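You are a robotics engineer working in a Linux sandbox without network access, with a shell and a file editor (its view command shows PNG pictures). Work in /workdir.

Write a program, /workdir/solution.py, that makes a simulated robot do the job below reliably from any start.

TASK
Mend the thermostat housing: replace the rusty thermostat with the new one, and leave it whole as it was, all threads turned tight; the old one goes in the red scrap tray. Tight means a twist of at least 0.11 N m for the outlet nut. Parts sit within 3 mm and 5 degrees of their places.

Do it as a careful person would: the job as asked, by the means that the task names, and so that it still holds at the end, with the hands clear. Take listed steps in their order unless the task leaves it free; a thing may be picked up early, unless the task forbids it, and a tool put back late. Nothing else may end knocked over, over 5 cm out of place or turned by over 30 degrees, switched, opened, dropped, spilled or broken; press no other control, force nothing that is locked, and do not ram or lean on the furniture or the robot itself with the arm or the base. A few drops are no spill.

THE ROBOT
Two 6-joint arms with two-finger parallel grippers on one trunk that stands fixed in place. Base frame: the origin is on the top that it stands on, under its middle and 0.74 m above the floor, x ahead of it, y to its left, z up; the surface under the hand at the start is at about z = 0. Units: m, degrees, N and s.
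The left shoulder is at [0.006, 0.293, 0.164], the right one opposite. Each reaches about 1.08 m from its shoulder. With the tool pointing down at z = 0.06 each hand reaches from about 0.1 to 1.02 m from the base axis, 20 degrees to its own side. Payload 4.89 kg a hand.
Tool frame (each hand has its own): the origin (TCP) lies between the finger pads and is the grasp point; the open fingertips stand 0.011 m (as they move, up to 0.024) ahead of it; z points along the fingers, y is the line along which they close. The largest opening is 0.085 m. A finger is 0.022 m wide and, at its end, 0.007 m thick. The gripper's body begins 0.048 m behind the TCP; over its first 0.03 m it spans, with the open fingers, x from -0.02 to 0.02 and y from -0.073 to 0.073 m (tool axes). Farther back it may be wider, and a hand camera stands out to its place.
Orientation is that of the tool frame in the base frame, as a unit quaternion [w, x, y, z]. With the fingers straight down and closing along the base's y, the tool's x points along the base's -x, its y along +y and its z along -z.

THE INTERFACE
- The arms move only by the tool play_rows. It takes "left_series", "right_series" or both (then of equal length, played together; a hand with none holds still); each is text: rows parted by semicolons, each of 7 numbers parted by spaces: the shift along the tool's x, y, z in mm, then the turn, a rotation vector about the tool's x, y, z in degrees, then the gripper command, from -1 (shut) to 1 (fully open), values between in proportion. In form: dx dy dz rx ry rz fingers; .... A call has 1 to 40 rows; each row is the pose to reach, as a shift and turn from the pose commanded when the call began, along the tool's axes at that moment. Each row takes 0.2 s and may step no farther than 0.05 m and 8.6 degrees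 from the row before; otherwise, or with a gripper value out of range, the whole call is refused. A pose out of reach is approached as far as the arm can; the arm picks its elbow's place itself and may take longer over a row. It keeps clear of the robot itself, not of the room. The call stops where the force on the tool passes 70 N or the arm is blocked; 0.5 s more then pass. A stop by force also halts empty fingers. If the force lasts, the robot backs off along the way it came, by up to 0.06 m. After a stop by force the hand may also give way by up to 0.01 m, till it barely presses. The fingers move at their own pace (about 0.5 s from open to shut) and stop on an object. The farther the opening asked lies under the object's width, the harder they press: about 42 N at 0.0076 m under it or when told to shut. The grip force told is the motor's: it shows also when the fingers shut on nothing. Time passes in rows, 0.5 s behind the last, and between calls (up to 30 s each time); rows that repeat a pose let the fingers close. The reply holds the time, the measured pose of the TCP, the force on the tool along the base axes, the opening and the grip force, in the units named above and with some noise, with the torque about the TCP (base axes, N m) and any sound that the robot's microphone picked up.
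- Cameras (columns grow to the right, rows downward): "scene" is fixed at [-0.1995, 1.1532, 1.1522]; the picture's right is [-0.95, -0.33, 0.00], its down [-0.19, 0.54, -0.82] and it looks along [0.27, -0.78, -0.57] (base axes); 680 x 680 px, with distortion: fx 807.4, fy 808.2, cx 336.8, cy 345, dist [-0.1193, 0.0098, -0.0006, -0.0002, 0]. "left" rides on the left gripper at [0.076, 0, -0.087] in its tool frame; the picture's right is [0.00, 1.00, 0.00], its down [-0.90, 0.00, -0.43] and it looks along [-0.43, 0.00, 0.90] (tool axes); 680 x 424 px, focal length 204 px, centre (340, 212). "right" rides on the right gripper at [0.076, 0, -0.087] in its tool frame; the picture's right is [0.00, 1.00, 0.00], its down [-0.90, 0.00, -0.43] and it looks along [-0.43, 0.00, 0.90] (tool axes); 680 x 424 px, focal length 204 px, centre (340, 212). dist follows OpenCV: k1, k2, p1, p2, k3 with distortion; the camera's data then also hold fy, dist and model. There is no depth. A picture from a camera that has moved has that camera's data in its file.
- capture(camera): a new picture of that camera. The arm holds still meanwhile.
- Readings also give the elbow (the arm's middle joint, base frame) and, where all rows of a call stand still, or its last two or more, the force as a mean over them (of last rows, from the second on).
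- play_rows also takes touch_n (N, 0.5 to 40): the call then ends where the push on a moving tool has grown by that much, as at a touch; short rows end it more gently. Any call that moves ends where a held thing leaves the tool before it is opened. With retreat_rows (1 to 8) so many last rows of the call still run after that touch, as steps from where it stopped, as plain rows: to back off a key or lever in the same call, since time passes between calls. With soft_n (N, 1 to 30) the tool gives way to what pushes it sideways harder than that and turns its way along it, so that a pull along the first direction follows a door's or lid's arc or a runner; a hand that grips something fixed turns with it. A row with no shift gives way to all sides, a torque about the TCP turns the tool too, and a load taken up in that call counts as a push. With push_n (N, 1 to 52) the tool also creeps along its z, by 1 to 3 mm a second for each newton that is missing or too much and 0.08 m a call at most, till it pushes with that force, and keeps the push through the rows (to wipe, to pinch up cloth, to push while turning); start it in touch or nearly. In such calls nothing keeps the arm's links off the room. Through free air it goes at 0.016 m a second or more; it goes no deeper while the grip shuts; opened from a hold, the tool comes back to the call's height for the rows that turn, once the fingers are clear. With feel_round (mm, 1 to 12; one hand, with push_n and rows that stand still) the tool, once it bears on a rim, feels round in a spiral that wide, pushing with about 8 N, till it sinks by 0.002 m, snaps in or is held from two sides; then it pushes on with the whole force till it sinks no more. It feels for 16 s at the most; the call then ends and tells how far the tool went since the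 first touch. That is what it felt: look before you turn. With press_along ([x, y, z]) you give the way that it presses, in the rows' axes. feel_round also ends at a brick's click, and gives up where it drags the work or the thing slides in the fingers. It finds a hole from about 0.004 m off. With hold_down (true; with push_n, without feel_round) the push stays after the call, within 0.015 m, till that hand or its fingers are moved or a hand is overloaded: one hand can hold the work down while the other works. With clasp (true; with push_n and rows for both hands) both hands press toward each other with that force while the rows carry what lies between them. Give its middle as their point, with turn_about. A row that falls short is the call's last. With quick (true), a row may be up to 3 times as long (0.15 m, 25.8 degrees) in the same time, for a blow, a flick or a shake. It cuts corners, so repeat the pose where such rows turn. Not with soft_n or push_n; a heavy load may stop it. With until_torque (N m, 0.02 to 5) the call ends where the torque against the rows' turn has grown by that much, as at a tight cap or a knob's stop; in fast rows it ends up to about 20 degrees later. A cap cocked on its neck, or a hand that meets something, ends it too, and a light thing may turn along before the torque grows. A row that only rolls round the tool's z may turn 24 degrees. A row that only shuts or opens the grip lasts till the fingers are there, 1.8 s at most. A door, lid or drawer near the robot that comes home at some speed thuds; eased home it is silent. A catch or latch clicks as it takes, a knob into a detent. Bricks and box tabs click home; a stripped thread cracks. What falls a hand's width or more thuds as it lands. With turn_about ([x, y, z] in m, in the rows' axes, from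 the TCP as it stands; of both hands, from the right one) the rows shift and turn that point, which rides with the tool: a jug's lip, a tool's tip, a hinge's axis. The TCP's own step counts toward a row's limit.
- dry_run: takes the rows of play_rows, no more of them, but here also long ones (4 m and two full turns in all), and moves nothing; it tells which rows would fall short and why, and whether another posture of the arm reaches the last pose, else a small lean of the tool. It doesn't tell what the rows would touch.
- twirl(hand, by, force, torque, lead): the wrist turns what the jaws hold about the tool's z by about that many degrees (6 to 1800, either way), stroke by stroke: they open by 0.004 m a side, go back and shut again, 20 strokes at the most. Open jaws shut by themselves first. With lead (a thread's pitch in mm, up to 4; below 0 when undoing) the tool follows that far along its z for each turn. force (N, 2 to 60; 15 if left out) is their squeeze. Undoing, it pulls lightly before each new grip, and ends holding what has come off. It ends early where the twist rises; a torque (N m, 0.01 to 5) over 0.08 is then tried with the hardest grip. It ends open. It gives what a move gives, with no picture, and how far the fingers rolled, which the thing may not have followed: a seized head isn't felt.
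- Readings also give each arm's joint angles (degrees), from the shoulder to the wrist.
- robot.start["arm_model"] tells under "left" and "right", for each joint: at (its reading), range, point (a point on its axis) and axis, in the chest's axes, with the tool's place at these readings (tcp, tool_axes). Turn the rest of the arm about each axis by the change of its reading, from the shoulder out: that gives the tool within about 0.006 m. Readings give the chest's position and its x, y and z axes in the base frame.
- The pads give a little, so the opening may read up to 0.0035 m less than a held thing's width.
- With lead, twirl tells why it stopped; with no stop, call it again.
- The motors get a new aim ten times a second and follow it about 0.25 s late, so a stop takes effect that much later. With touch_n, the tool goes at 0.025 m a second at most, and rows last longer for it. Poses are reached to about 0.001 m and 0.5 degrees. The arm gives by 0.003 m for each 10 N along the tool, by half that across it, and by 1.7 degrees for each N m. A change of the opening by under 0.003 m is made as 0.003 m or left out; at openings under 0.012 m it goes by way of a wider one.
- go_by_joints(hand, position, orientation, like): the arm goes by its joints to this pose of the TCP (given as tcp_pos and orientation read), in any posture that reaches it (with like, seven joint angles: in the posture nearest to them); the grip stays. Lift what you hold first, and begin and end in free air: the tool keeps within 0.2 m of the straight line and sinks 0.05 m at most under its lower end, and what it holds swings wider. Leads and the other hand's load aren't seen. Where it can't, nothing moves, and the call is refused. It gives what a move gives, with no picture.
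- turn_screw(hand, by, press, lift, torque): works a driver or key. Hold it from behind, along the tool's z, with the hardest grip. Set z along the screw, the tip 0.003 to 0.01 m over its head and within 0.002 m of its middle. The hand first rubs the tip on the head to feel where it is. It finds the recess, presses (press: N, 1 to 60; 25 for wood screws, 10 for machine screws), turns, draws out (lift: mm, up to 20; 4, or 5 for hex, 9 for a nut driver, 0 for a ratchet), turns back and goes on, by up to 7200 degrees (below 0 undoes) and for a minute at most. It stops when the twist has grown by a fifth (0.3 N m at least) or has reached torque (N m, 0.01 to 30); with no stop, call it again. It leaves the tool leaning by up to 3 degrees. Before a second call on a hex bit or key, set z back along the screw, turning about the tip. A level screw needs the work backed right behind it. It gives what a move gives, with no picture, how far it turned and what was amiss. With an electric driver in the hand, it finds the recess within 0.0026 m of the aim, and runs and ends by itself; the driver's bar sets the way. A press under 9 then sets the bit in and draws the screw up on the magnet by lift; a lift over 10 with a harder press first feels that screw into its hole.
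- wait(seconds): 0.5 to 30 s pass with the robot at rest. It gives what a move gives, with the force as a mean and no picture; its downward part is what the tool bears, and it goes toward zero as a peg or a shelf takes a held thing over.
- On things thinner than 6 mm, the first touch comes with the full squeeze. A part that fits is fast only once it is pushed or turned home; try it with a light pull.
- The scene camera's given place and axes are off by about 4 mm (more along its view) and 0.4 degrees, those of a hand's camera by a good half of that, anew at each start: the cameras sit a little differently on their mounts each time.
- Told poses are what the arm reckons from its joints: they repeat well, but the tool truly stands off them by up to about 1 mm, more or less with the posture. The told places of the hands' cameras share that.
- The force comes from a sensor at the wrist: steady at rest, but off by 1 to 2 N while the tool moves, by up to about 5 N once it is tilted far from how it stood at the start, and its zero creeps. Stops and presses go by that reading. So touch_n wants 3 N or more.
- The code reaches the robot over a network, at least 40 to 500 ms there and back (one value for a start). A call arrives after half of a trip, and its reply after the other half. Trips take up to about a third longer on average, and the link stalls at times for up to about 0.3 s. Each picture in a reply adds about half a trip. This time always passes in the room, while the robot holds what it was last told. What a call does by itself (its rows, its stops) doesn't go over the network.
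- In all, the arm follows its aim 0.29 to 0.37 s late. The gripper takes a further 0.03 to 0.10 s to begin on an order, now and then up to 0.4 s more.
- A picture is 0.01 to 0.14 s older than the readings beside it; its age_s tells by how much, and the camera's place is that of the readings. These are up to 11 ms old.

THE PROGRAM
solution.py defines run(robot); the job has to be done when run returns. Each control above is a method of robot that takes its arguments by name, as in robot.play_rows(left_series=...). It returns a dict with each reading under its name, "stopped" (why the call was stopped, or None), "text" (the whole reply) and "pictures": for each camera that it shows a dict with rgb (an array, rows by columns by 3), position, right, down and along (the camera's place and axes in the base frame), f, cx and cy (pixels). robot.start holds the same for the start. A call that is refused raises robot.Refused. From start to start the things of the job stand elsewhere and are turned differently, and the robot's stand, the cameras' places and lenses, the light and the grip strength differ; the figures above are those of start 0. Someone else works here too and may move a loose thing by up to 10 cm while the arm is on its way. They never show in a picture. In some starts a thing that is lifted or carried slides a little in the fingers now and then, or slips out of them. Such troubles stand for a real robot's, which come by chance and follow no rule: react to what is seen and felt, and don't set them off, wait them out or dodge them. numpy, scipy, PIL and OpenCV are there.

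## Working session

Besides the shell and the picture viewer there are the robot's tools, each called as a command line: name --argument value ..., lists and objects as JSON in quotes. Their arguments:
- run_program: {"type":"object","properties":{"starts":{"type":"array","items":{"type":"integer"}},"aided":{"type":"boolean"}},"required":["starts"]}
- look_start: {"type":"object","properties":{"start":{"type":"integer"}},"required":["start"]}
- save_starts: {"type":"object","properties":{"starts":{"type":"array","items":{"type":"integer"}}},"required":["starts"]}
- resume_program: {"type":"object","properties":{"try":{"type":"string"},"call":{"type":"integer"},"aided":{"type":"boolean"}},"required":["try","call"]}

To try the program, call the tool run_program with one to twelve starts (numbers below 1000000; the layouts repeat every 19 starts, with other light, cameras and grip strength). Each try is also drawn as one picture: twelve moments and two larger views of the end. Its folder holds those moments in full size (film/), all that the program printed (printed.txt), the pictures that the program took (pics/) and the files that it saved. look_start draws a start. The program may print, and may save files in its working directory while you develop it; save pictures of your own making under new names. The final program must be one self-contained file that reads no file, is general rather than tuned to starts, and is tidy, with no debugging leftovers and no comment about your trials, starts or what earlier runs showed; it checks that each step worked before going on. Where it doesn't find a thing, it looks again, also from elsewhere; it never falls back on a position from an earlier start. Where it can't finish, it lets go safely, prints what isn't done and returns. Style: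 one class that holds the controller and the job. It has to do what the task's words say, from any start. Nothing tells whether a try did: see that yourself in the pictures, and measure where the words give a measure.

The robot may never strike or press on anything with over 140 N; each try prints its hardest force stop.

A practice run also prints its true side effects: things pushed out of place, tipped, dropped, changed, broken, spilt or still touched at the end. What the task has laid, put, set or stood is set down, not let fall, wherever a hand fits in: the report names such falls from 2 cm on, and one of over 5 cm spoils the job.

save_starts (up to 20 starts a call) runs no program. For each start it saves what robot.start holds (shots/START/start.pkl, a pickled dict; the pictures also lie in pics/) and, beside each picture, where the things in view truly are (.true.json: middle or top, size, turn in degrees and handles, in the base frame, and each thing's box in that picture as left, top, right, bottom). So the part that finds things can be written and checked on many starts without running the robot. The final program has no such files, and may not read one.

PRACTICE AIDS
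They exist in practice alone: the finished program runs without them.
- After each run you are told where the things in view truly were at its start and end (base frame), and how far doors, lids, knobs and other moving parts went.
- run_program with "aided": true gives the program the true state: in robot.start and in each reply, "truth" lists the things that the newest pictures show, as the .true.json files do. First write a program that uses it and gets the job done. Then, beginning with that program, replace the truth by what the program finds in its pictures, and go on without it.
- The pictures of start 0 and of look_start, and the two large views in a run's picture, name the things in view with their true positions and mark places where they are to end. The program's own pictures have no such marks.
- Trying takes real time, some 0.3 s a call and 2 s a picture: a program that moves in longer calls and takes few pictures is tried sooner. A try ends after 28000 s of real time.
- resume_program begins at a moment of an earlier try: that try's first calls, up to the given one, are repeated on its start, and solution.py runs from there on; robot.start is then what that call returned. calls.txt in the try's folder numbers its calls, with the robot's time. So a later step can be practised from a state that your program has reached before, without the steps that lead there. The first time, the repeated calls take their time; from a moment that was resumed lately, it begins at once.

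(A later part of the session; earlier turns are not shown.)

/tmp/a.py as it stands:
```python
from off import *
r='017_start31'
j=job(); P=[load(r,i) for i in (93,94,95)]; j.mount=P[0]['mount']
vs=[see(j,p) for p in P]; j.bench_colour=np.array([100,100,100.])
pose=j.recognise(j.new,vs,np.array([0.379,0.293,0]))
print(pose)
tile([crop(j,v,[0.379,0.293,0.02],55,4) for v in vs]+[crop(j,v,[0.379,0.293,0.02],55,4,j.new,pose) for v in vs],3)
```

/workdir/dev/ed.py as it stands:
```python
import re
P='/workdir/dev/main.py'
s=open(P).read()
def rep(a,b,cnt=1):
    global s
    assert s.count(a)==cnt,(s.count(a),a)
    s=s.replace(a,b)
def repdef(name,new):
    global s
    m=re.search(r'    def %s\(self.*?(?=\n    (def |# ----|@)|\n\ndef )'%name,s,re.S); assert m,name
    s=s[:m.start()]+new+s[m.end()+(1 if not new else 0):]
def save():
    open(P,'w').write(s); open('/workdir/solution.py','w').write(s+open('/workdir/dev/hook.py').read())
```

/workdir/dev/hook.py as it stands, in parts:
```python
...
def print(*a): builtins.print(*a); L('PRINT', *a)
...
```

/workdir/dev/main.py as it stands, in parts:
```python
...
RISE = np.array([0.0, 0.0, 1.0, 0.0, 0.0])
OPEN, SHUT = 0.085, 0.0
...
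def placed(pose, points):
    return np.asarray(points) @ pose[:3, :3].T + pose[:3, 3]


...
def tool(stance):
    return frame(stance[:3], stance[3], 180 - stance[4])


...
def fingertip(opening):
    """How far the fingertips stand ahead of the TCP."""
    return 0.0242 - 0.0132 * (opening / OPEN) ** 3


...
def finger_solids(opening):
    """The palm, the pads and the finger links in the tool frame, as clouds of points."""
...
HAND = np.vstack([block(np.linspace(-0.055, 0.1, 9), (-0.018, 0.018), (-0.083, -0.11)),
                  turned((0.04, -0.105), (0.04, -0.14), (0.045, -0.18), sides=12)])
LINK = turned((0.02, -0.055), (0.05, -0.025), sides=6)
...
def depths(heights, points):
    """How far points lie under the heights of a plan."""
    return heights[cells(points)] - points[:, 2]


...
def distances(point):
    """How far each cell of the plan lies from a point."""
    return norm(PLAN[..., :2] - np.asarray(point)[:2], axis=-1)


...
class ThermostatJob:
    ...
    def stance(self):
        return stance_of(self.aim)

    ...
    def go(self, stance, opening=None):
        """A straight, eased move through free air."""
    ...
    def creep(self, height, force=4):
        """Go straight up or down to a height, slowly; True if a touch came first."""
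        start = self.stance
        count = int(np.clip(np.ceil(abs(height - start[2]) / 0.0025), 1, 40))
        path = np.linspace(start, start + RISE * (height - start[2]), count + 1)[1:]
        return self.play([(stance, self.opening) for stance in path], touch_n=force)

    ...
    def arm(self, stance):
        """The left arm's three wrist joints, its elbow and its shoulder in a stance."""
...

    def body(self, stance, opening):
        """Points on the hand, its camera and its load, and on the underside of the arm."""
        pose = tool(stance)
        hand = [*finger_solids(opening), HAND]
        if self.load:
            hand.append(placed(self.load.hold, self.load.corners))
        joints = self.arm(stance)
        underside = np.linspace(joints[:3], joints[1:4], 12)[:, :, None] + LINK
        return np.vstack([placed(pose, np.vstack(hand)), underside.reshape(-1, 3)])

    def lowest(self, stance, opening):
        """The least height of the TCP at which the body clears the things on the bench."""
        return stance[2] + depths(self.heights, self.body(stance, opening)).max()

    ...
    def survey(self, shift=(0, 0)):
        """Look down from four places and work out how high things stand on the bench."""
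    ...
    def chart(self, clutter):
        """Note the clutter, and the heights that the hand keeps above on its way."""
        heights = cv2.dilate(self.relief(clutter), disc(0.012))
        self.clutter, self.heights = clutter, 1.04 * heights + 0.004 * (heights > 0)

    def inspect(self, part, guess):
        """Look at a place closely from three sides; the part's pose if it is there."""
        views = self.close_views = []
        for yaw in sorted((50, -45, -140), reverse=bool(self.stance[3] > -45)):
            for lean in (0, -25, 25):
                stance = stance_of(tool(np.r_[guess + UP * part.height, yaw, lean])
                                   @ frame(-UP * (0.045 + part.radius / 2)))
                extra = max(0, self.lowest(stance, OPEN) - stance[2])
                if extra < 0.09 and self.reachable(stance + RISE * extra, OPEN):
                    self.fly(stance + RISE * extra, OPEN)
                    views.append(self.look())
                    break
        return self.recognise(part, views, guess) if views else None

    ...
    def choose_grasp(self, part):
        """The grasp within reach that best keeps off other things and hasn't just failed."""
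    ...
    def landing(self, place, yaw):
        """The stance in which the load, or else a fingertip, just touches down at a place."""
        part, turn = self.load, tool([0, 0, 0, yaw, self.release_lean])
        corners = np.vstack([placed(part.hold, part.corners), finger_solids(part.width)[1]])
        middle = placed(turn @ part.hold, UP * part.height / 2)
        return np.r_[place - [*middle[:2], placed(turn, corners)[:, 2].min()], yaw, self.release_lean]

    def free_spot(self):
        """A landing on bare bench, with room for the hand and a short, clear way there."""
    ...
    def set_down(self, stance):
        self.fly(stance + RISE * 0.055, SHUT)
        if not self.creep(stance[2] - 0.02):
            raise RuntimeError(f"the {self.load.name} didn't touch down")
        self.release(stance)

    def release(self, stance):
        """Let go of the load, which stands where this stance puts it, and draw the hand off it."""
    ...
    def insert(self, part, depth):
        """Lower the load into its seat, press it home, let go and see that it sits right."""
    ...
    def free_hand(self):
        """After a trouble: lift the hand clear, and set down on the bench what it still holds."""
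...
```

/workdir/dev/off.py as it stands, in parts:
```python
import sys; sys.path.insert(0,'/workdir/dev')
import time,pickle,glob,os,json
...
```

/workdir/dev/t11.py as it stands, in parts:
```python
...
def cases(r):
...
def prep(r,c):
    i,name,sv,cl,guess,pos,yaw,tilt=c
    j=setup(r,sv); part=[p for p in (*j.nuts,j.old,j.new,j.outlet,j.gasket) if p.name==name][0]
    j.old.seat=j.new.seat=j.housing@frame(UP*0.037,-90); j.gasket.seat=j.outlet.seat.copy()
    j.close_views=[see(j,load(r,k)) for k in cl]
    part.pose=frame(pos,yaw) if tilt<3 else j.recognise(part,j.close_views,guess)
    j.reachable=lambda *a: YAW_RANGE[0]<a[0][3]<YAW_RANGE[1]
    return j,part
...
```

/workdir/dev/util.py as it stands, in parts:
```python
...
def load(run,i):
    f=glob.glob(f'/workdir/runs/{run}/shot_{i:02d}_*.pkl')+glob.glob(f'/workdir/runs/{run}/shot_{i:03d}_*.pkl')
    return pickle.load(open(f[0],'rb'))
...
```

```bash
cd /workdir; sed -n 820,1250p dev/main.py; cat dev/hook.py; cat dev/h_drop.py; cat dev/a.py
```

```text
        """A landing on bare bench, with room for the hand and a short, clear way there."""
        part, here = self.load, self.stance
        room, unused = (ndimage.distance_transform_edt(self.heights < height)[::4, ::4] * CELL
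                        - part.radius for height in (0.008, 0.001))
        places = PLAN[::4, ::4]
        usable = ((room > 0) & (places[..., 0] > 0.14)
                  & (abs(distances(self.bases[0])[::4, ::4] - 0.54) < 0.23))
        crossed = self.heights[cells(np.linspace(here[:3], places, 30))].mean(0)
        cost = (norm((places - here[:3])[..., :2], axis=2) * (1 + 30 * crossed)
                - 4 * np.minimum(unused, 0.07) + 2 * (unused < 0.01))
        for place in places[usable][np.argsort(cost[usable])]:
            for yaw in sorted(range(-150, 91, 30), key=lambda yaw: abs(yaw - here[3] / 2)):
                stance = self.landing(place, yaw)
                outward = place[:2] - self.bases[0]
                if (tool(stance)[:2, 2] @ outward / norm(outward) < 0.35
                        and self.lowest(stance, OPEN) < stance[2] + 0.008
                        and self.lowest(np.r_[place, yaw, 0], OPEN) < part.grasp[2] + 0.024
                        and self.reachable(stance + RISE * 0.07, SHUT)):
                    return stance
        raise RuntimeError(f"there is no free place for the {part.name}")

    def set_down(self, stance):
        self.fly(stance + RISE * 0.055, SHUT)
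        if not self.creep(stance[2] - 0.02):
            raise RuntimeError(f"the {self.load.name} didn't touch down")
        self.release(stance)

    def release(self, stance):
        """Let go of the load, which stands where this stance puts it, and draw the hand off it."""
        part, self.load = self.load, None
        part.pose = tool(stance) @ part.hold
        self.grip(self.reading("gripper_width") + 0.014)
        top = placed(part.pose, part.corners)[:, 2].max()
        self.go(self.stance + RISE * max(0.01, top + 0.036 - self.stance[2]))
        near = distances(part.pose[:2, 3]) < part.radius
        self.chart(np.maximum(self.clutter, np.float32(top) * near))

    def fetch(self, part):
        """Find a part and pick it up; one that lies awkwardly is first stood up in the open."""
        for _ in range(6):
            self.locate(part)
            if self.pick_up(part):
                return
            self.set_down(self.free_spot())
            self.survey()
        raise RuntimeError(f"the {part.name} won't stand upright")

    def insert(self, part, depth):
        """Lower the load into its seat, press it home, let go and see that it sits right."""
        stances = [stance_of(part.seat @ frame(yaw=yaw) @ inv(part.hold))
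                   for yaw in range(0, 360, part.symmetry)]
        stance = min(stances, key=lambda s: abs(s[3] + 35))
        self.fly(stance + RISE * (depth + 0.012), SHUT)
        self.settle(stance + RISE * (depth + 0.012))
        self.creep(stance[2] - 0.005, 6)
        if self.stance[2] > stance[2] + 0.002:
            self.press(10, feel_round=4)
        else:
            self.press(10)
        if self.stance[2] > stance[2] + 0.012:
            raise RuntimeError(f"the {part.name} doesn't go down into its place")
        self.release(stance)
        self.locate(part)
        error = inv(part.seat) @ part.pose
        skew = (yaw_of(error) + part.symmetry / 2) % part.symmetry - part.symmetry / 2
        if norm(error[:3, 3]) > 0.0028 or max(tilt_of(error), abs(skew)) > 4.5:
            raise RuntimeError(f"the {part.name} doesn't sit right")
        part.pose = part.seat

    # ---- Nuts ----

    def on_stud(self, nut, turn, lift=0.0, out=0.0):
        """The stance on a nut. At turn 0 the finger links stand farthest from the outlet's neck."""
        x, y, _ = outward = (nut.seat - self.housing)[:3, 3] * [1, 1, 0]
        yaw = (np.degrees(np.arctan2(y, x)) + 100) % 180 - 100
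        height = nut.grasp[2] + fingertip(nut.width) + LEAD * np.clip(nut.undone, 0, THREAD) + lift
        return np.r_[nut.seat[:3, 3] + UP * height + out * outward / norm(outward), yaw + turn, 0]

    def approach(self, nut, turn, opening):
        """Come in over a stud from outside, below the top of the outlet's neck."""
        lift = 0.022 - LEAD * np.clip(nut.undone, 0, THREAD)
        self.fly(self.on_stud(nut, 0, lift, out=0.02), opening)
        self.settle(self.on_stud(nut, turn, lift))

    def withdraw(self, nut):
        lift = 0.022 - LEAD * np.clip(nut.undone, 0, THREAD)
        if self.creep(self.on_stud(nut, 0, lift)[2], 8):
            raise RuntimeError(f"the hand is caught at the {nut.name}")
        self.go(self.on_stud(nut, 0, lift, out=0.02))

    def grip_flats(self, nut, turn, least):
        """Grip a nut on two flats, at a turn within 60 degrees above the least; gives that turn."""
        way, last = 1, None
        for _ in range(7):
            turn = least + (turn - least) % 60
            if self.opening < nut.opening:
                self.grip(nut.opening)
            self.settle(self.on_stud(nut, turn))
            width = self.grip(SHUT)
            if not 0.011 < width < 0.016:
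                raise RuntimeError(f"the {nut.name} isn't on its stud")
            if width < 0.01355:
                return turn
            way *= -1 if last and width > last else 1
            turn += way * (30 - np.degrees(np.arccos(min(1, width / 0.015))))
            last = width
        raise RuntimeError(f"the flats of the {nut.name} aren't to be felt")

    def strokes(self, nut, way, count):
        """Turn a nut by a flat for each stroke; way 1 undoes it. They end at the turn 30 * way."""
        path = []
        for _ in range(count):
            path += [(self.on_stud(nut, way * turn), 0.019) for turn in (29, 6, -17, -29, -30)]
            path += [(self.on_stud(nut, way * turn), 0.008) for turn in (-29, -6, 17, 29)]
            nut.undone += 60 * way
            path.append((self.on_stud(nut, way * 30), 0.008))
        for first in range(0, len(path), 40):
            self.play(path[first:first + 40])
            if self.reading("gripper_width") < 0.011:
                raise RuntimeError(f"the {nut.name} isn't on its stud")

    def unscrew(self, nut):
        self.approach(nut, 0, nut.opening)
        if self.creep(self.on_stud(nut, 0)[2], 5) and self.stance[2] > self.on_stud(nut, 0, 0.003)[2]:
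            raise RuntimeError(f"the fingers met something over the {nut.name}")
        turn = self.grip_flats(nut, yaw_of(self.housing) - self.stance[3], -38)
        self.go(self.on_stud(nut, 30))
        nut.undone += 30 - turn
        self.strokes(nut, 1, int(np.ceil((THREAD + 10 - nut.undone) / 60)))
        for _ in range(40):
            if self.resistance(0.004 * UP) < 3:
                break
            self.strokes(nut, 1, 1)
        else:
            raise RuntimeError(f"the {nut.name} doesn't come off")
        if self.reading("gripper_width") > 0.01355:
            self.grip_flats(nut, 0, -30)
        nut.hold = frame(UP * (nut.grasp[2] + fingertip(nut.width)), tilt=180)
        nut.pose, self.load, self.release_lean = nut.seat.copy(), nut, 0.0
        self.withdraw(nut)

    def start_thread(self, nut):
        """Set the nut in the hand on its stud and turn it till the thread holds it."""
        nut.undone = THREAD
        self.approach(nut, 30, SHUT)
        seated = self.on_stud(nut, 30)
        self.creep(seated[2] - 0.004)
        if self.stance[2] > seated[2] + 0.0012:
            self.press(8, feel_round=3)
        else:
            self.press(6)
        start = self.stance
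        self.play([(start - [0, 0, 0, turn, 0], SHUT) for turn in (*range(8, 60, 8), 60, 60)], push_n=5)
        self.go(self.stance + 0.001 * RISE)
        if self.resistance(0.0025 * self.aim[:3, 1]) < 4:
            raise RuntimeError(f"the {nut.name} didn't go onto its stud")
        self.load, nut.pose = None, nut.seat
        self.grip(0.019)
        nut.undone -= 60
        self.settle(self.on_stud(nut, -30))

    def tighten(self, nut):
        """Turn a nut on in small steps till it resists firmly or the jaws ride up its corners."""
        turn = 30
        for _ in range(45):
            self.grip(nut.opening)
            zero = self.twist(self.stance)
            turn = self.grip_flats(nut, turn, -20)
            riding, hardest = max(self.reading("gripper_width") + 0.0005, 0.0138), 0
            while turn > -40 and hardest < TIGHT and self.reading("gripper_width") < riding:
                turn -= 5 if hardest < 0.06 else 2.5
                hardest = max(hardest, self.twist(self.on_stud(nut, turn)) - zero)
            if hardest >= (TIGHT_ENOUGH if turn > -40 else TIGHT):
                return
            nut.undone -= 60
        raise RuntimeError(f"the {nut.name} doesn't come tight")

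    # ---- The steps of the job ----

    def park_right_arm(self):
        """Swing the idle arm round to the back, which takes its shoulder out of the way too."""
        self.use("right")
        pivot = frame([*self.bases[1], 0])
        swing = pivot @ frame(yaw=(-160 - self.reading("joint angles")[0]) / 4) @ inv(pivot)
        try:
            self.go(self.stance + RISE * (0.45 - self.stance[2]))
            for _ in range(4):
                self.go(stance_of(swing @ self.aim))
        except RuntimeError as trouble:
            print(f"Trouble: {trouble}")
        self.use("left")

    def find_housing(self):
        for shift in (*SHIFTS, None):
            score, pose = self.spot_housing()
            if score > 0.35:
                break
            if shift is None:
                raise RuntimeError("the housing isn't to be seen")
            self.survey(shift)
        views, middle = [], pose[:3, 3] * [1, 1, 0]
        for stance in ([0.035, 0, 0.2, 0, -25.5], [0, 0, 0.18, 60, 0], [0, 0, 0.18, -50, 0],
                       [0, 0, 0.18, -150, 0]):
            self.housing = frame(middle, yaw_of(pose))
            self.outlet.pose = self.outlet.seat = pose
            if not views:
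                self.chart(self.carve(self.views))
            self.fly(np.r_[middle, 0, 0] + stance, OPEN)
            views.append(self.look())
        score, pose = self.calibrate(views, pose)
        if score < 0.45:
            self.housing, self.mount = None, np.eye(4)
            raise RuntimeError("the housing doesn't look as it should")
        self.housing = pose @ frame(-UP * GASKET_SEAT)
        self.outlet.seat, self.gasket.seat = pose, pose.copy()
        self.old.seat = self.new.seat = self.housing @ frame(UP * THERMOSTAT_SEAT, -90)
        for nut, stud in zip(self.nuts, STUDS):
            nut.seat = self.housing @ frame(stud + UP * NUT_SEAT)
        for part in (self.outlet, self.gasket, self.old, *self.nuts):
            part.pose = part.seat

    def remove_nut(self, nut):
        if nut.pose is not nut.seat:
            self.locate(nut)
        if nut.pose[2, 3] > GASKET_SEAT:
            if norm((nut.pose - nut.seat)[:2, 3]) < 0.003:
                self.unscrew(nut)
            else:
                self.fetch(nut)
            self.set_down(self.free_spot())

    def gather_nut(self, nut):
        """Bring a nut that fell out into the open, while the outlet is out of the way."""
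        if nut.fell:
            self.fetch(nut)
            self.set_down(self.free_spot())

    def remove_outlet(self):
        if self.outlet.pose is self.outlet.seat:
            self.pick_up(self.outlet)
        else:
            self.fetch(self.outlet)
        source = self.outlet.pose
        landing = self.free_spot()
        self.fly(landing + RISE * 0.055, SHUT)
        if not self.gasket.loose and not self.gasket_clings():
            self.gasket.loose, self.gasket.pose = True, source
        self.set_down(landing)

    def remove_gasket(self):
        """The gasket tends to cling to the outlet; if it has stayed behind, it is lifted off."""
        if self.gasket.loose:
            self.locate(self.gasket)
            if self.gasket.pose[2, 3] > 0.03:
                self.pick_up(self.gasket)
                self.set_down(self.free_spot())

    def scrap_old(self):
        self.locate(self.tray)
        self.fetch(self.old)
        floor = frame([*self.tray.pose[:2, 3], 0.004], yaw_of(self.tray.pose))
        stances = [self.landing(place, yaw)
                   for place in placed(floor, block((0, -0.035, 0.035), (0, -0.018, 0.018), [0]))
                   for yaw in (-90, -45, -135, 0, 45, 90)]
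        stances.sort(key=lambda stance: max(0.04, self.lowest(stance, 0.03) - stance[2]))
        landing = next((stance for stance in stances if self.reachable(stance, SHUT)), None)
        if landing is None:
            raise RuntimeError("the scrap tray is out of reach")
        self.fly(landing + RISE * 0.075, SHUT)
        if self.refine(self.tray, [self.look()], self.tray.pose, False)[0] < self.tray.least_score:
            raise RuntimeError("the scrap tray isn't where it was")
        self.set_down(landing)
        self.locate(self.old)
        self.locate(self.tray)
        if any(abs(inv(self.tray.pose) @ self.old.pose)[:2, 3] > (0.06, 0.04)):
            raise RuntimeError("the rusty thermostat isn't in the scrap tray")

    def fit_new(self):
        self.fetch(self.new)
        self.insert(self.new, GASKET_SEAT - THERMOSTAT_SEAT)

    def fit_outlet(self):
        if self.gasket.loose and self.gasket.pose is not self.gasket.seat:
            self.fetch(self.gasket)
            self.insert(self.gasket, 0.022)
        self.fetch(self.outlet)
        self.go(self.stance + RISE * 0.04)
        if not self.gasket.loose and not self.gasket_clings():
            self.gasket.loose, self.gasket.pose = True, self.outlet.pose
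            raise RuntimeError("the gasket has come off the outlet")
        self.insert(self.outlet, 0.022)

    def fit_nut(self, nut):
        if nut.pose is nut.seat:
            self.approach(nut, -30, nut.opening)
            self.creep(self.on_stud(nut, -30)[2], 5)
        else:
            self.fetch(nut)
            self.start_thread(nut)
        self.strokes(nut, -1, int(nut.undone - 120) // 60)
        if self.resistance(0.004 * UP) < 3:
            raise RuntimeError(f"the thread doesn't hold the {nut.name}")
        self.tighten(nut)
        self.grip(nut.opening)
        self.withdraw(nut)

    def free_hand(self):
        """After a trouble: lift the hand clear, and set down on the bench what it still holds."""
        self.state = self.robot.wait(seconds=1)
        if not self.load:
            self.grip(min(OPEN, self.reading("gripper_width") + 0.008))
        if self.stance[2] < self.lowest(self.stance, self.opening) + 0.05:
            self.creep(self.stance[2] + 0.04, 30)
        if self.load:
            if self.load.radius < 0.03:  # a larger load blocks the view
                self.survey()
            self.set_down(self.free_spot())

    def attempt(self, step, *parts):
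        """Do a step, from a fresh look at the bench; True once it has worked."""
        for tries in range(5):
            try:
                if tries:
                    self.free_hand()
                self.survey()
                step(*parts)
                return True
            except (RuntimeError, self.robot.Refused) as trouble:
                print(f"Trouble: {trouble}")
        return False

    def run(self):
        self.park_right_arm()
        steps = [("find the housing", self.find_housing),
                 *((f"take off the {nut.name}", self.remove_nut, nut) for nut in self.nuts),
                 ("take off the outlet", self.remove_outlet),
                 ("take off the gasket", self.remove_gasket),
                 ("put the rusty thermostat in the scrap tray", self.scrap_old),
                 ("fit the new thermostat", self.fit_new),
                 *((f"lay the {nut.name} ready", self.gather_nut, nut) for nut in self.nuts),
                 ("put the gasket and the outlet back", self.fit_outlet),
                 *((f"screw the {nut.name} on tight", self.fit_nut, nut) for nut in self.nuts)]
        while steps and self.attempt(*steps[0][1:]):
            steps.pop(0)
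        try:
            self.free_hand()
            self.go(self.stance + RISE * max(0, 0.3 - self.stance[2]))
        except (RuntimeError, self.robot.Refused) as trouble:
            print(f"Trouble: {trouble}")
        print("Not done: " + "; ".join(step[0] for step in steps) if steps else "The job is done.")


def run(robot):
    ThermostatJob(robot).run()


# ---------------- dev hook ----------------
import pickle, builtins, time as _time
np.set_printoptions(suppress=True, precision=4, linewidth=220)
_log = open('log.txt', 'w'); _d = [0]; _n = [0]; _tag = ['']; _truth = [None]
def L(*a): builtins.print(' ' * _d[0], *a, file=_log, flush=True)
def print(*a): builtins.print(*a); L('PRINT', *a)
def _s(a):
    if isinstance(a, SimpleNamespace): return '%s pen%.2f w%.3f rel%.0f' % (a.stance[3:].round(), a.penalty, a.width, a.release) if hasattr(a, 'penalty') else getattr(a, 'name', 'view')
    if isinstance(a, np.ndarray) and a.shape == (4, 4): return '<%s y%.1f t%.1f>' % (a[:3, 3], yaw_of(a), tilt_of(a))
    if isinstance(a, np.ndarray): return str(a[:4] if a.ndim > 1 else a).replace('\n', '')
    if isinstance(a, (list, tuple)): return '(' + ','.join(_s(x) for x in a[:3]) + ')'
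    if isinstance(a, (float, np.floating)): return '%.4f' % a
    return getattr(a, '__name__', str(a))
def _wrap(name, enter):
    f = getattr(ThermostatJob, name)
    def g(self, *a, **k):
        if enter: L('>', name, *map(_s, a), 't', self.state['time']); _d[0] += 1; old = _tag[0]; _tag[0] = name.replace('_', '')
        try: r = f(self, *a, **k)
        finally:
            if enter: _d[0] -= 1; _tag[0] = old
        if not enter and not (name in ('reachable', 'in_reach') and r): L(name, *map(_s, a), '=', _s(r))
        return r
    g.__name__ = name
    setattr(ThermostatJob, name, g)
for _k in 'attempt survey inspect locate fetch pick_up set_down insert unscrew start_thread tighten free_hand fly find_housing'.split(): _wrap(_k, True)
for _k in 'recognise suggest spot_housing calibrate gasket_clings choose_grasp free_spot resistance grip_flats reachable in_reach refine'.split(): _wrap(_k, False)
class _Spy:
    def __init__(s, r): s._r = r
    def __getattr__(s, k): return getattr(s._r, k)
    def capture(s, camera):
        r = s._r.capture(camera=camera); j = s.job; m = j.measured(); _truth[0] = r.get('truth')
        pic = dict(r['pictures'][camera], tag=_tag[0], truth=r.get('truth'), pose=(m[:3, 3], m[:3, :3]), w=j.reading('gripper_width'), mount=j.mount, housing=j.housing, load=j.load and (j.load.name, j.load.hold))
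        pickle.dump(pic, open('shot_%03d_%s.pkl' % (_n[0], _tag[0]), 'wb'))
        c = [t for t in r.get('truth') or [] if 'centre' in t]; t = min(c, key=lambda t: norm((t['centre'] - m[:3, 3]) * [1, 1, .1])) if c else None
        L('shot', _n[0], *((t['name'], t['centre'], t['yaw'], t['tilt']) if t else ())); _n[0] += 1
        return r
    def play_rows(s, **k):
        k = _inject(s, k)
        r = s._r.play_rows(**k); h = 'left' if 'left_series' in k else 'right'
        m = frame(r[h + '_tcp_pos']); m[:3, :3] = Rotation.from_quat(np.roll(r[h + '_orientation'], -1)).as_matrix()
        extra = [x[:250] for x in r['text'].split('\n') if not x.startswith(('time', 'left_', 'right_', 'chest', 'left joints', 'right joints', 'stops so far')) and 'as much as was asked' not in x]
        L('.', r['time'], k[h + '_series'].count(';') + 1, m[:3, 3], stance_of(m)[3:].round(1), 'F', r[h + '_ft_force'], 'Mz', r[h + '_moment'][2], 'w', r[h + '_gripper_width'], r[h + '_gripper_force'], *[x for x in k if 'series' not in x], 'STOP' if r['stopped'] else '', *extra)
        return r
def _inject(s, k): return k
def run(robot):
    spy = _Spy(robot); spy.job = ThermostatJob(spy); spy.job.run()
    j = spy.job
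    if robot.start.get('truth') is not None and j.housing is not None:
        j.go(np.r_[j.housing[:2, 3] + [0.03, 0], 0.3, 0, -25]); j.look()
        for t in _truth[0] or []:
            if 'centre' in t: L('END', t['name'], np.array(t['centre']) - j.housing[:3, 3], t['yaw'], t['tilt'])
            else: L('END', t)

_rng = None; _st = dict(load=None, left=None, done=set(), step=None)
P_DROP = dict(nut=0.5, thermostat=0.6, outlet=0.6, gasket=0)
_att = ThermostatJob.attempt
def _attempt(self, step, *parts):
    global _rng
    if _rng is None: _rng = np.random.default_rng(int(self.robot.start['pictures']['scene']['rgb'].sum()))
    _st['step'] = (step.__name__, *[p.name for p in parts])
    return _att(self, step, *parts)
ThermostatJob.attempt = _attempt
_pr = _Spy.play_rows
def _play_rows(s, **k):
    j = s.job
    if j.load is not _st['load']:
        _st['load'] = j.load; _st['left'] = None
        if j.load and _st['step'] not in _st['done']:
            _st['done'].add(_st['step'])
            if _rng.random() < P_DROP[j.load.name.split()[-1]]: _st['left'] = int(_rng.integers(3, 40 if 'nut' in j.load.name else 55))
    if _st['left'] is not None and 'push_n' not in k:
        rows = k['left_series'].split('; ')
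        if _st['left'] < len(rows):
            n = _st['left']; _st['left'] = None
            g = '%.3f' % (2 * (j.reading('gripper_width') + 0.006) / OPEN - 1)
            def wg(row, g): return row.rsplit(' ', 1)[0] + ' ' + g
            nxt = rows[min(n + 1, len(rows) - 1)]
            rows = rows[:n][-30:] + [wg(rows[n], g), wg(nxt, g), wg(nxt, g), wg(nxt, g), nxt, nxt, nxt]
            L('INJECT drop', j.load.name, 'row', n)
            r = _pr(s, left_series='; '.join(rows))
            if r['left_gripper_width'] < 0.004: r['stopped'] = 'the held thing left the tool; the commanded pose is now the measured one'
            else: r['stopped'] = 'injected slide; the commanded pose is now the measured one'
            return r
        _st['left'] -= len(rows)
    return _pr(s, **k)
_Spy.play_rows = _play_rows
_fit_new = ThermostatJob.fit_new
def fit_new(self):
    if 'topple' not in _st['done']:
        _st['done'].add('topple'); u = _rng.random()
        if u < 0.7:
            _st['done'].add(_st['step']); L('INJECT topple', u)
            self.fetch(self.new); self.release_lean = -50; self.set_down(self.free_spot()); self.survey()
            if u < 0.45:
                self.locate(self.new); g = self.grasps
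                def wrong(part):
                    for x in g(part):
                        if x.leeway < 0.003 and abs(x.stance[4]) < 1 and x.release > 0: x.release = -50; yield x
                self.grasps = wrong
                try: self.pick_up(self.new)
                finally: del self.grasps
                self.set_down(self.free_spot()); self.survey()
            self.new.pose = None; L('INJECT topple done')
    return _fit_new(self)
ThermostatJob.fit_new = fit_new
from t11 import *
j=job()
for s in LOOKOUTS:
    print([round(norm(np.subtract(*j.arm(s+np.r_[sh,dz,0,0])[[2,4]])),3) for sh in ((0,0),*SHIFTS) for dz in (0,0.02)])
for r,k in (('020_start24',690),):
    c=[c for c in cases(r) if abs(c[0]-k)<5][0]; j,part=prep(r,c)
    s=np.array([0.5396,-0.2016,0.074,59.8,0]); print(depths(j.relief(j.clutter),j.body(s,0.026)[-400:]).max(), j.lowest(s,0.026))
    t=time.time(); g=j.choose_grasp(part); print(g.stance,g.penalty,time.time()-t)
    t=time.time(); list(j.routes(s,0.02)); print(time.time()-t)
for r in ('020_start19','020_start34','019_start31'):
    c=list(cases(r))[-1]; j,part=prep(r,c); g=j.choose_grasp(part); j.aim=tool(g.stance); j.load=part; part.hold=inv(j.aim)@part.pose
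    t=time.time(); print(part.pose[:3,3],j.free_spot(),time.time()-t)
```

```bash
cd /workdir/dev; cp main.py main_v3.py; cat > e.py <<'EOF'
import sys; sys.path.insert(0,'/workdir/dev')
from ed import *
rep('''    def body(self, stance, opening):
        """Points on the hand, its camera and its load, and on the underside of the arm."""
        pose = tool(stance)
        hand = [*finger_solids(opening), HAND]
        if self.load:
            hand.append(placed(self.load.hold, self.load.corners))
        joints = self.arm(stance)
        underside = np.linspace(joints[:3], joints[1:4], 12)[:, :, None] + LINK
        return np.vstack([placed(pose, np.vstack(hand)), underside.reshape(-1, 3)])
''','''    def underside(self, stance):
        """Points under the wrist and the forearm."""
        joints = self.arm(stance)
        return (np.linspace(joints[:3], joints[1:4], 12)[:, :, None] + LINK).reshape(-1, 3)

    def body(self, stance, opening):
        """Points on the hand, its camera, its load and the arm."""
        hand = [*finger_solids(opening), HAND]
        if self.load:
            hand.append(placed(self.load.hold, self.load.corners))
        return np.vstack([placed(tool(stance), np.vstack(hand)), self.underside(stance)])
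''')
rep('''                stance = self.landing(place, yaw)
                outward = place[:2] - self.bases[0]
''','''                stance, outward = self.landing(place, yaw), place[:2] - self.bases[0]
                regrasp = [*place[:2], part.grasp[2] + fingertip(part.width), yaw, 0]
''')
rep('''self.lowest(np.r_[place, yaw, 0], OPEN) < part.grasp[2] + 0.024''','''depths(self.heights, self.underside(regrasp)).max() < 0''')
save()
EOF
python e.py; cat t11.py; cat off.py | head -70; ls ../runs | tail -40
```

```text
from off import *
import re
def cases(r):
    L=open(f'/workdir/runs/{r}/log.txt').read().split('\n'); sv=[];cl=[];mode=None;last=None
    for i,l in enumerate(L):
        w=l.split()
        if not w: continue
        if w[0]=='>' and w[1]=='survey': sv=[];mode=sv
        elif w[0]=='>' and w[1]=='inspect': cl=[];mode=cl
        elif w[0]=='shot' and mode is not None and len(mode)<(4 if mode is sv and int(r[:3])>17 else 3): mode.append(int(w[1]))
        elif w[0]=='recognise': last=l; mode=None
        elif w[0]=='>' and w[1].startswith('pick_up') and 'recognise' in L[i-1]:
            m=re.search(r'recognise (.*) \(view.*?\[(.*?)\] = <\[(.*?)\] y(.*) t(.*)>',last)
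            yield i,m[1],list(sv),list(cl),np.array(m[2].split(),float),np.array(m[3].split(),float),float(m[4]),float(m[5])
def prep(r,c):
    i,name,sv,cl,guess,pos,yaw,tilt=c
    j=setup(r,sv); part=[p for p in (*j.nuts,j.old,j.new,j.outlet,j.gasket) if p.name==name][0]
    j.old.seat=j.new.seat=j.housing@frame(UP*0.037,-90); j.gasket.seat=j.outlet.seat.copy()
    j.close_views=[see(j,load(r,k)) for k in cl]
    part.pose=frame(pos,yaw) if tilt<3 else j.recognise(part,j.close_views,guess)
    j.reachable=lambda *a: YAW_RANGE[0]<a[0][3]<YAW_RANGE[1]
    return j,part
if __name__=='__main__':
  for r in sys.argv[1:]:
    seen=set(); n=0
    for c in cases(r):
        key=(c[1],*(c[5]*100).round())
        if key in seen: continue
        seen.add(key); j,part=prep(r,c)
        if part.pose is None: print(r,c[:2],'unseen'); continue
        t=time.time()
        try: g=j.choose_grasp(part)
        except RuntimeError as e: print(r,c[:2],part.pose[:3,3]-j.housing[:3,3],c[7],e); continue
        n+=1
        if not g.usual: print(r,*c[:2],(part.pose[:3,3]-j.housing[:3,3]).round(3),'t',c[7],g.stance[3:].round(),'pen %.2f w %.3f rel %.0f  %.1fs'%(g.penalty,g.width,g.release,time.time()-t))
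    print(r,n)
import sys; sys.path.insert(0,'/workdir/dev')
import time,pickle,glob,os,json
from util import load,loadall,tile,proj
from main import *
import main
from data import RUNS,Hof,truth0,near
S0=pickle.load(open('/workdir/shots/0/start.pkl','rb'))
class Fake:
    start=S0
    def capture(s,camera): return {'pictures':{camera:s.p}}
def job():
    j=ThermostatJob(Fake()); j.use('left'); return j
def see(j,p):
    j.robot.p=p; q=Rotation.from_matrix(p['pose'][1]).as_quat()
    j.state={'left_tcp_pos':p['pose'][0],'left_orientation':np.roll(q,1),'left_gripper_width':p['w']}; j.aim=j.measured()
    return j.look()
def ready(r):
    j=job(); f=f'/workdir/runs/{r}/cal2.npy'
    if not os.path.exists(f):
        s,pose=j.calibrate([see(j,load(r,i)) for i in range(1,5)],frame(Hof(r)+UP*0.068)); np.save(f,[pose,j.mount])
    pose,j.mount=np.load(f); j.housing=pose@frame(-UP*0.068); j.outlet.pose=j.outlet.seat=pose
    for n,s in zip(j.nuts,STUDS): n.pose=n.seat=j.housing@frame(s+UP*0.08)
    return j
def crop(j,v,P,hw,S,part=None,pose=None,gam=0.75):
    c=j.project(v,np.array(P,float)).round().astype(int)
    im=cv2.resize(cv2.getRectSubPix(v.image[...,::-1].astype(np.uint8),(2*hw+1,2*hw+1),tuple(map(float,c))),None,fx=S,fy=S,interpolation=cv2.INTER_CUBIC)
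    im=(255*(im/255.)**gam).astype(np.uint8)
    if pose is not None:
        for a in j.outline(part,v,pose)[1]: cv2.circle(im,tuple(((a-c+hw+0.5)*S-0.5).round().astype(int).tolist()),1,(0,0,255),-1)
    return np.ascontiguousarray(im[::-1,::-1])
def hmap(h): return np.ascontiguousarray(cv2.applyColorMap((np.sqrt(np.clip(h/0.27,0,1))*255).astype(np.uint8),cv2.COLORMAP_TURBO)[::-1,::-1])
def setup(r,ids):
    j=job(); P=[load(r,i) for i in ids]; j.mount=P[0]['mount']; j.housing=P[0]['housing']
    j.first_views=[see(j,load(r,i)) for i in range(len(ids))]
    if j.housing is not None:
        j.outlet.seat=j.housing@frame(UP*0.068); t=near(P[-2],'water outlet') or near(P[1],'water outlet') or near(P[0],'water outlet')
        if t and abs(t['centre'][2]-0.109)<0.01: j.outlet.pose=j.outlet.seat
        for n,s in zip(j.nuts,STUDS): n.pose=n.seat=j.housing@frame(s+UP*0.08)
    j.views=[see(j,p) for p in P]
    j.bench_colour=np.median(np.vstack([sample(v.image,j.project(v,MIDDLE)) for v in j.views]),axis=0)+1
    j.chart(j.carve(j.views)); return j
015_start23
015_start24
015_start25
015_start26
015_start27
015_start28
015_start29
015_start32
015_start37
016_start22
017_start19
017_start22
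017_start24
017_start29
017_start30
017_start31
017_start33
017_start34
017_start35
017_start36
019_start31
019_start35
020_start19
020_start22
020_start24
020_start29
020_start30
020_start33
020_start34
020_start36
021_start38
021_start39
021_start40
021_start41
021_start42
021_start43
021_start44
021_start45
021_start46
021_start47
```

```bash
cd /workdir/dev; cat > e.py <<'EOF'
import sys; sys.path.insert(0,'/workdir/dev')
from ed import *
rep('''                    return stance
        raise RuntimeError(f"there is no free place for the {part.name}")''','''                    return stance
        self.survey()
        raise RuntimeError(f"there was no free place for the {part.name}")''')
rep('''        if self.load:
            if self.load.radius < 0.03:  # a larger load blocks the view
                self.survey()
            self.set_down(self.free_spot())
''','''        if self.load:
            self.set_down(self.free_spot())

    def retire(self):
        """Lower what the hand may still hold till it touches, let go and lift the hand away."""
        while self.load:
            if self.creep(self.stance[2] - 0.1):
                self.release(self.stance)
        self.go(self.stance + RISE * max(0, 0.3 - self.stance[2]))
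''')
rep('''        try:
            self.free_hand()
            self.go(self.stance + RISE * max(0, 0.3 - self.stance[2]))
        except (RuntimeError, self.robot.Refused) as trouble:
            print(f"Trouble: {trouble}")
        print("Not done''','''        for ending in (self.free_hand, self.retire):
            try:
                ending()
            except (RuntimeError, self.robot.Refused) as trouble:
                print(f"Trouble: {trouble}")
        print("Not done''')
rep('''        near = distances(part.pose[:2, 3]) < part.radius
        self.chart(np.maximum(self.clutter, np.float32(top) * near))
''','''        self.fence(part, part.radius)
''')
rep('''    def inspect(self, part, guess):''','''    def fence(self, part, radius):
        """Add a circle round a part to the clutter."""
        top = np.float32(placed(part.pose, part.corners)[:, 2].max())
        self.chart(np.maximum(self.clutter, top * (distances(part.pose[:, 3]) < radius)))

    def inspect(self, part, guess):''')
rep('''            raise RuntimeError("the scrap tray isn't where it was")''','''            self.fence(self.tray, self.tray.radius + 0.1)
            raise RuntimeError("the scrap tray isn't where it was")''')
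save()
EOF
python e.py; cat > a.py <<'EOF'
from t11 import *
for r in ('020_start19','020_start34','020_start24','020_start33'):
    seen=set()
    for c in cases(r):
        key=(c[1],*(c[5]*100).round())
        if key in seen: continue
        seen.add(key); j,part=prep(r,c)
        if part.pose is None: print(r,c[:2],'unseen'); continue
        g=j.choose_grasp(part); j.aim=tool(g.stance); j.load=part; part.hold=inv(j.aim)@part.pose; j.release_lean=g.release; j.survey=lambda: None
        t=time.time()
        try: print(r,c[1],part.pose[:3,3].round(3),j.free_spot().round(3),round(time.time()-t,2))
        except RuntimeError as e: print(r,c[1],e)
EOF
timeout 550 python a.py
```

```text
020_start19 outlet [ 0.476  0.328 -0.   ] [  0.172  -0.264   0.063 -30.      0.   ] 0.04
020_start34 outlet [ 0.425  0.409 -0.   ] [  0.604   0.36    0.063 -30.      0.   ] 0.02
020_start24 rusty thermostat [0.33  0.069 0.037] [  0.22    0.152   0.063 -60.      0.   ] 0.01
020_start24 new thermostat [0.199 0.055 0.   ] [  0.156  -0.024   0.063 -60.      0.   ] 0.01
020_start24 new thermostat [ 0.14  -0.013  0.009] [   0.162    0.123    0.039 -150.      45.   ] 0.01
020_start24 new thermostat [ 0.54  -0.202  0.   ] [ 0.281 -0.104  0.065  0.    30.   ] 0.01
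020_start24 left nut [ 0.41   0.326 -0.   ] [  0.412   0.424   0.028 -30.      0.   ] 0.01
020_start24 far nut [ 0.412  0.248 -0.   ] [  0.412   0.344   0.028 -30.      0.   ] 0.01
020_start24 right nut [ 0.22  -0.056 -0.   ] [  0.172   0.04    0.028 -30.      0.   ] 0.01
020_start24 right nut [0.171 0.084 0.008] [  0.173  -0.018   0.023 -30.    -55.   ] 0.01
020_start24 right nut [ 0.165 -0.031 -0.   ] [0.172 0.072 0.028 0.    0.   ] 0.01
020_start24 outlet [ 0.156 -0.2   -0.   ] [0.396 0.552 0.063 0.    0.   ] 0.01
020_start24 left nut [ 0.412  0.441 -0.   ] [0.508 0.472 0.028 0.    0.   ] 0.01
020_start24 far nut [ 0.413  0.344 -0.   ] [0.444 0.44  0.028 0.    0.   ] 0.01
020_start24 right nut [ 0.172  0.088 -0.   ] [  0.188  -0.008   0.028 -30.      0.   ] 0.01
020_start33 outlet [ 0.415 -0.103  0.001] [  0.364  -0.28    0.063 -30.      0.   ] 0.01
020_start33 rusty thermostat [0.33  0.069 0.037] [  0.38    0.264   0.063 -30.      0.   ] 0.02
020_start33 new thermostat [0.169 0.004 0.   ] [ 0.156  0.088  0.063 30.     0.   ] 0.01
020_start33 new thermostat [ 0.404 -0.248  0.009] [  0.496  -0.223   0.038 -60.    -55.   ] 0.01
020_start33 new thermostat [ 0.531 -0.204  0.041] [  0.4    -0.292   0.028 -30.    -55.   ] 0.01
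020_start33 new thermostat [ 0.582 -0.164  0.009] [  0.383  -0.285   0.038 -60.    -55.   ] 0.01
020_start33 new thermostat [ 0.506 -0.224  0.009] [  0.383  -0.286   0.039 -60.    -55.   ] 0.01
020_start33 new thermostat [ 0.323 -0.244  0.009] [  0.256  -0.303   0.038 -60.    -55.   ] 0.01
020_start33 new thermostat [0.159 0.075 0.   ] [  0.156  -0.024   0.063 -60.      0.   ] 0.01
020_start33 far nut [ 0.433 -0.158  0.   ] [  0.412  -0.264   0.028 -30.      0.   ] 0.01
020_start33 far nut [ 0.525 -0.216  0.   ] [ 0.423 -0.248  0.03   0.    15.   ] 0.01
020_start33 gasket [ 0.406 -0.1    0.001] [  0.336  -0.185   0.03  -30.      0.   ] 0.01
020_start33 outlet [ 0.38   0.536 -0.003] [0.38  0.536 0.063 0.    0.   ] 0.01
020_start33 left nut [0.204 0.12  0.   ] [  0.156   0.04    0.028 -30.      0.   ] 0.01
020_start33 far nut [ 0.429 -0.264  0.   ] [  0.46   -0.168   0.028 -30.      0.   ] 0.01
020_start33 right nut [0.236 0.008 0.   ] [0.156 0.072 0.028 0.    0.   ] 0.01
020_start33 right nut [0.396 0.473 0.   ] [0.364 0.568 0.028 0.    0.   ] 0.01
```

run_program --starts '[38,41]' --aided true

```text
start 38: the program ran to its end; ended at 1541 s after 731 calls; force stops 0; side effects: none; picture: runs/022_start38/film.png
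truly, at the start (base frame, m): new thermostat middle [0.447, -0.027, 0.026], turned -93.0 degrees; outlet gasket middle [0.335, -0.03, 0.077], turned -90.0 degrees; water outlet middle [0.346, -0.03, 0.109], turned -90.0 degrees; outlet nut middle [0.386, -0.03, 0.086], turned -90.0 degrees; outlet nut middle [0.306, 0.023, 0.086], turned -90.0 degrees; outlet nut middle [0.306, -0.083, 0.086], turned -90.0 degrees; leaflet middle [0.613, -0.059, 0.133], turned -90.0 degrees; thermostat stand middle [0.28, 0.22, 0.017], turned -90.0 degrees; leaflet middle [0.876, 0.05, 0.133], turned 90.0 degrees
truly, at the end (base frame, m): new thermostat middle [0.33, -0.031, 0.063], turned -89.0 degrees; outlet gasket middle [0.335, -0.03, 0.077], turned -90.0 degrees; water outlet middle [0.346, -0.031, 0.109], turned -90.0 degrees; outlet nut middle [0.386, -0.03, 0.086], turned -73.0 degrees; outlet nut middle [0.306, 0.023, 0.086], turned -17.0 degrees; outlet nut middle [0.306, -0.083, 0.086], turned -10.0 degrees; rusty thermostat middle [0.147, -0.079, 0.03], turned -90.0 degrees; red scrap tray top [0.147, -0.08, 0.004], turned 108.0 degrees; leaflet middle [0.613, -0.059, 0.133], turned -90.0 degrees; red scrap tray middle [0.147, -0.08, 0.014], turned 108.0 degrees; thermostat stand middle [0.28, 0.22, 0.017], turned -90.0 degrees
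The job is done.

start 41: the program ran to its end; ended at 1985 s after 915 calls; force stops 0; side effects: none; picture: runs/022_start41/film.png
truly, at the start (base frame, m): new thermostat middle [0.164, -0.017, 0.026], turned -48.0 degrees; outlet gasket middle [0.285, -0.03, 0.077], turned -90.0 degrees; water outlet middle [0.296, -0.03, 0.109], turned -90.0 degrees; outlet nut middle [0.336, -0.03, 0.086], turned -90.0 degrees; outlet nut middle [0.256, 0.023, 0.086], turned -90.0 degrees; outlet nut middle [0.256, -0.083, 0.086], turned -90.0 degrees; red scrap tray top [0.234, -0.282, 0.004], turned -82.0 degrees; leaflet middle [0.487, -0.096, 0.133], turned -90.0 degrees
truly, at the end (base frame, m): new thermostat middle [0.28, -0.03, 0.063], turned -90.0 degrees; outlet gasket middle [0.285, -0.03, 0.077], turned -90.0 degrees; water outlet middle [0.296, -0.03, 0.109], turned -90.0 degrees; outlet nut middle [0.336, -0.03, 0.086], turned -14.0 degrees; outlet nut middle [0.256, 0.023, 0.086], turned 44.0 degrees; outlet nut middle [0.256, -0.083, 0.086], turned -6.0 degrees; rusty thermostat middle [0.234, -0.281, 0.03], turned -90.0 degrees; red scrap tray top [0.234, -0.282, 0.004], turned -82.0 degrees; leaflet middle [0.487, -0.096, 0.133], turned -90.0 degrees; thermostat stand middle [0.23, 0.22, 0.017], turned -90.0 degrees; red scrap tray middle [0.234, -0.282, 0.014], turned -82.0 degrees
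Trouble: the left nut slipped out of the fingers
Trouble: the left nut slipped out of the fingers
The job is done.
```

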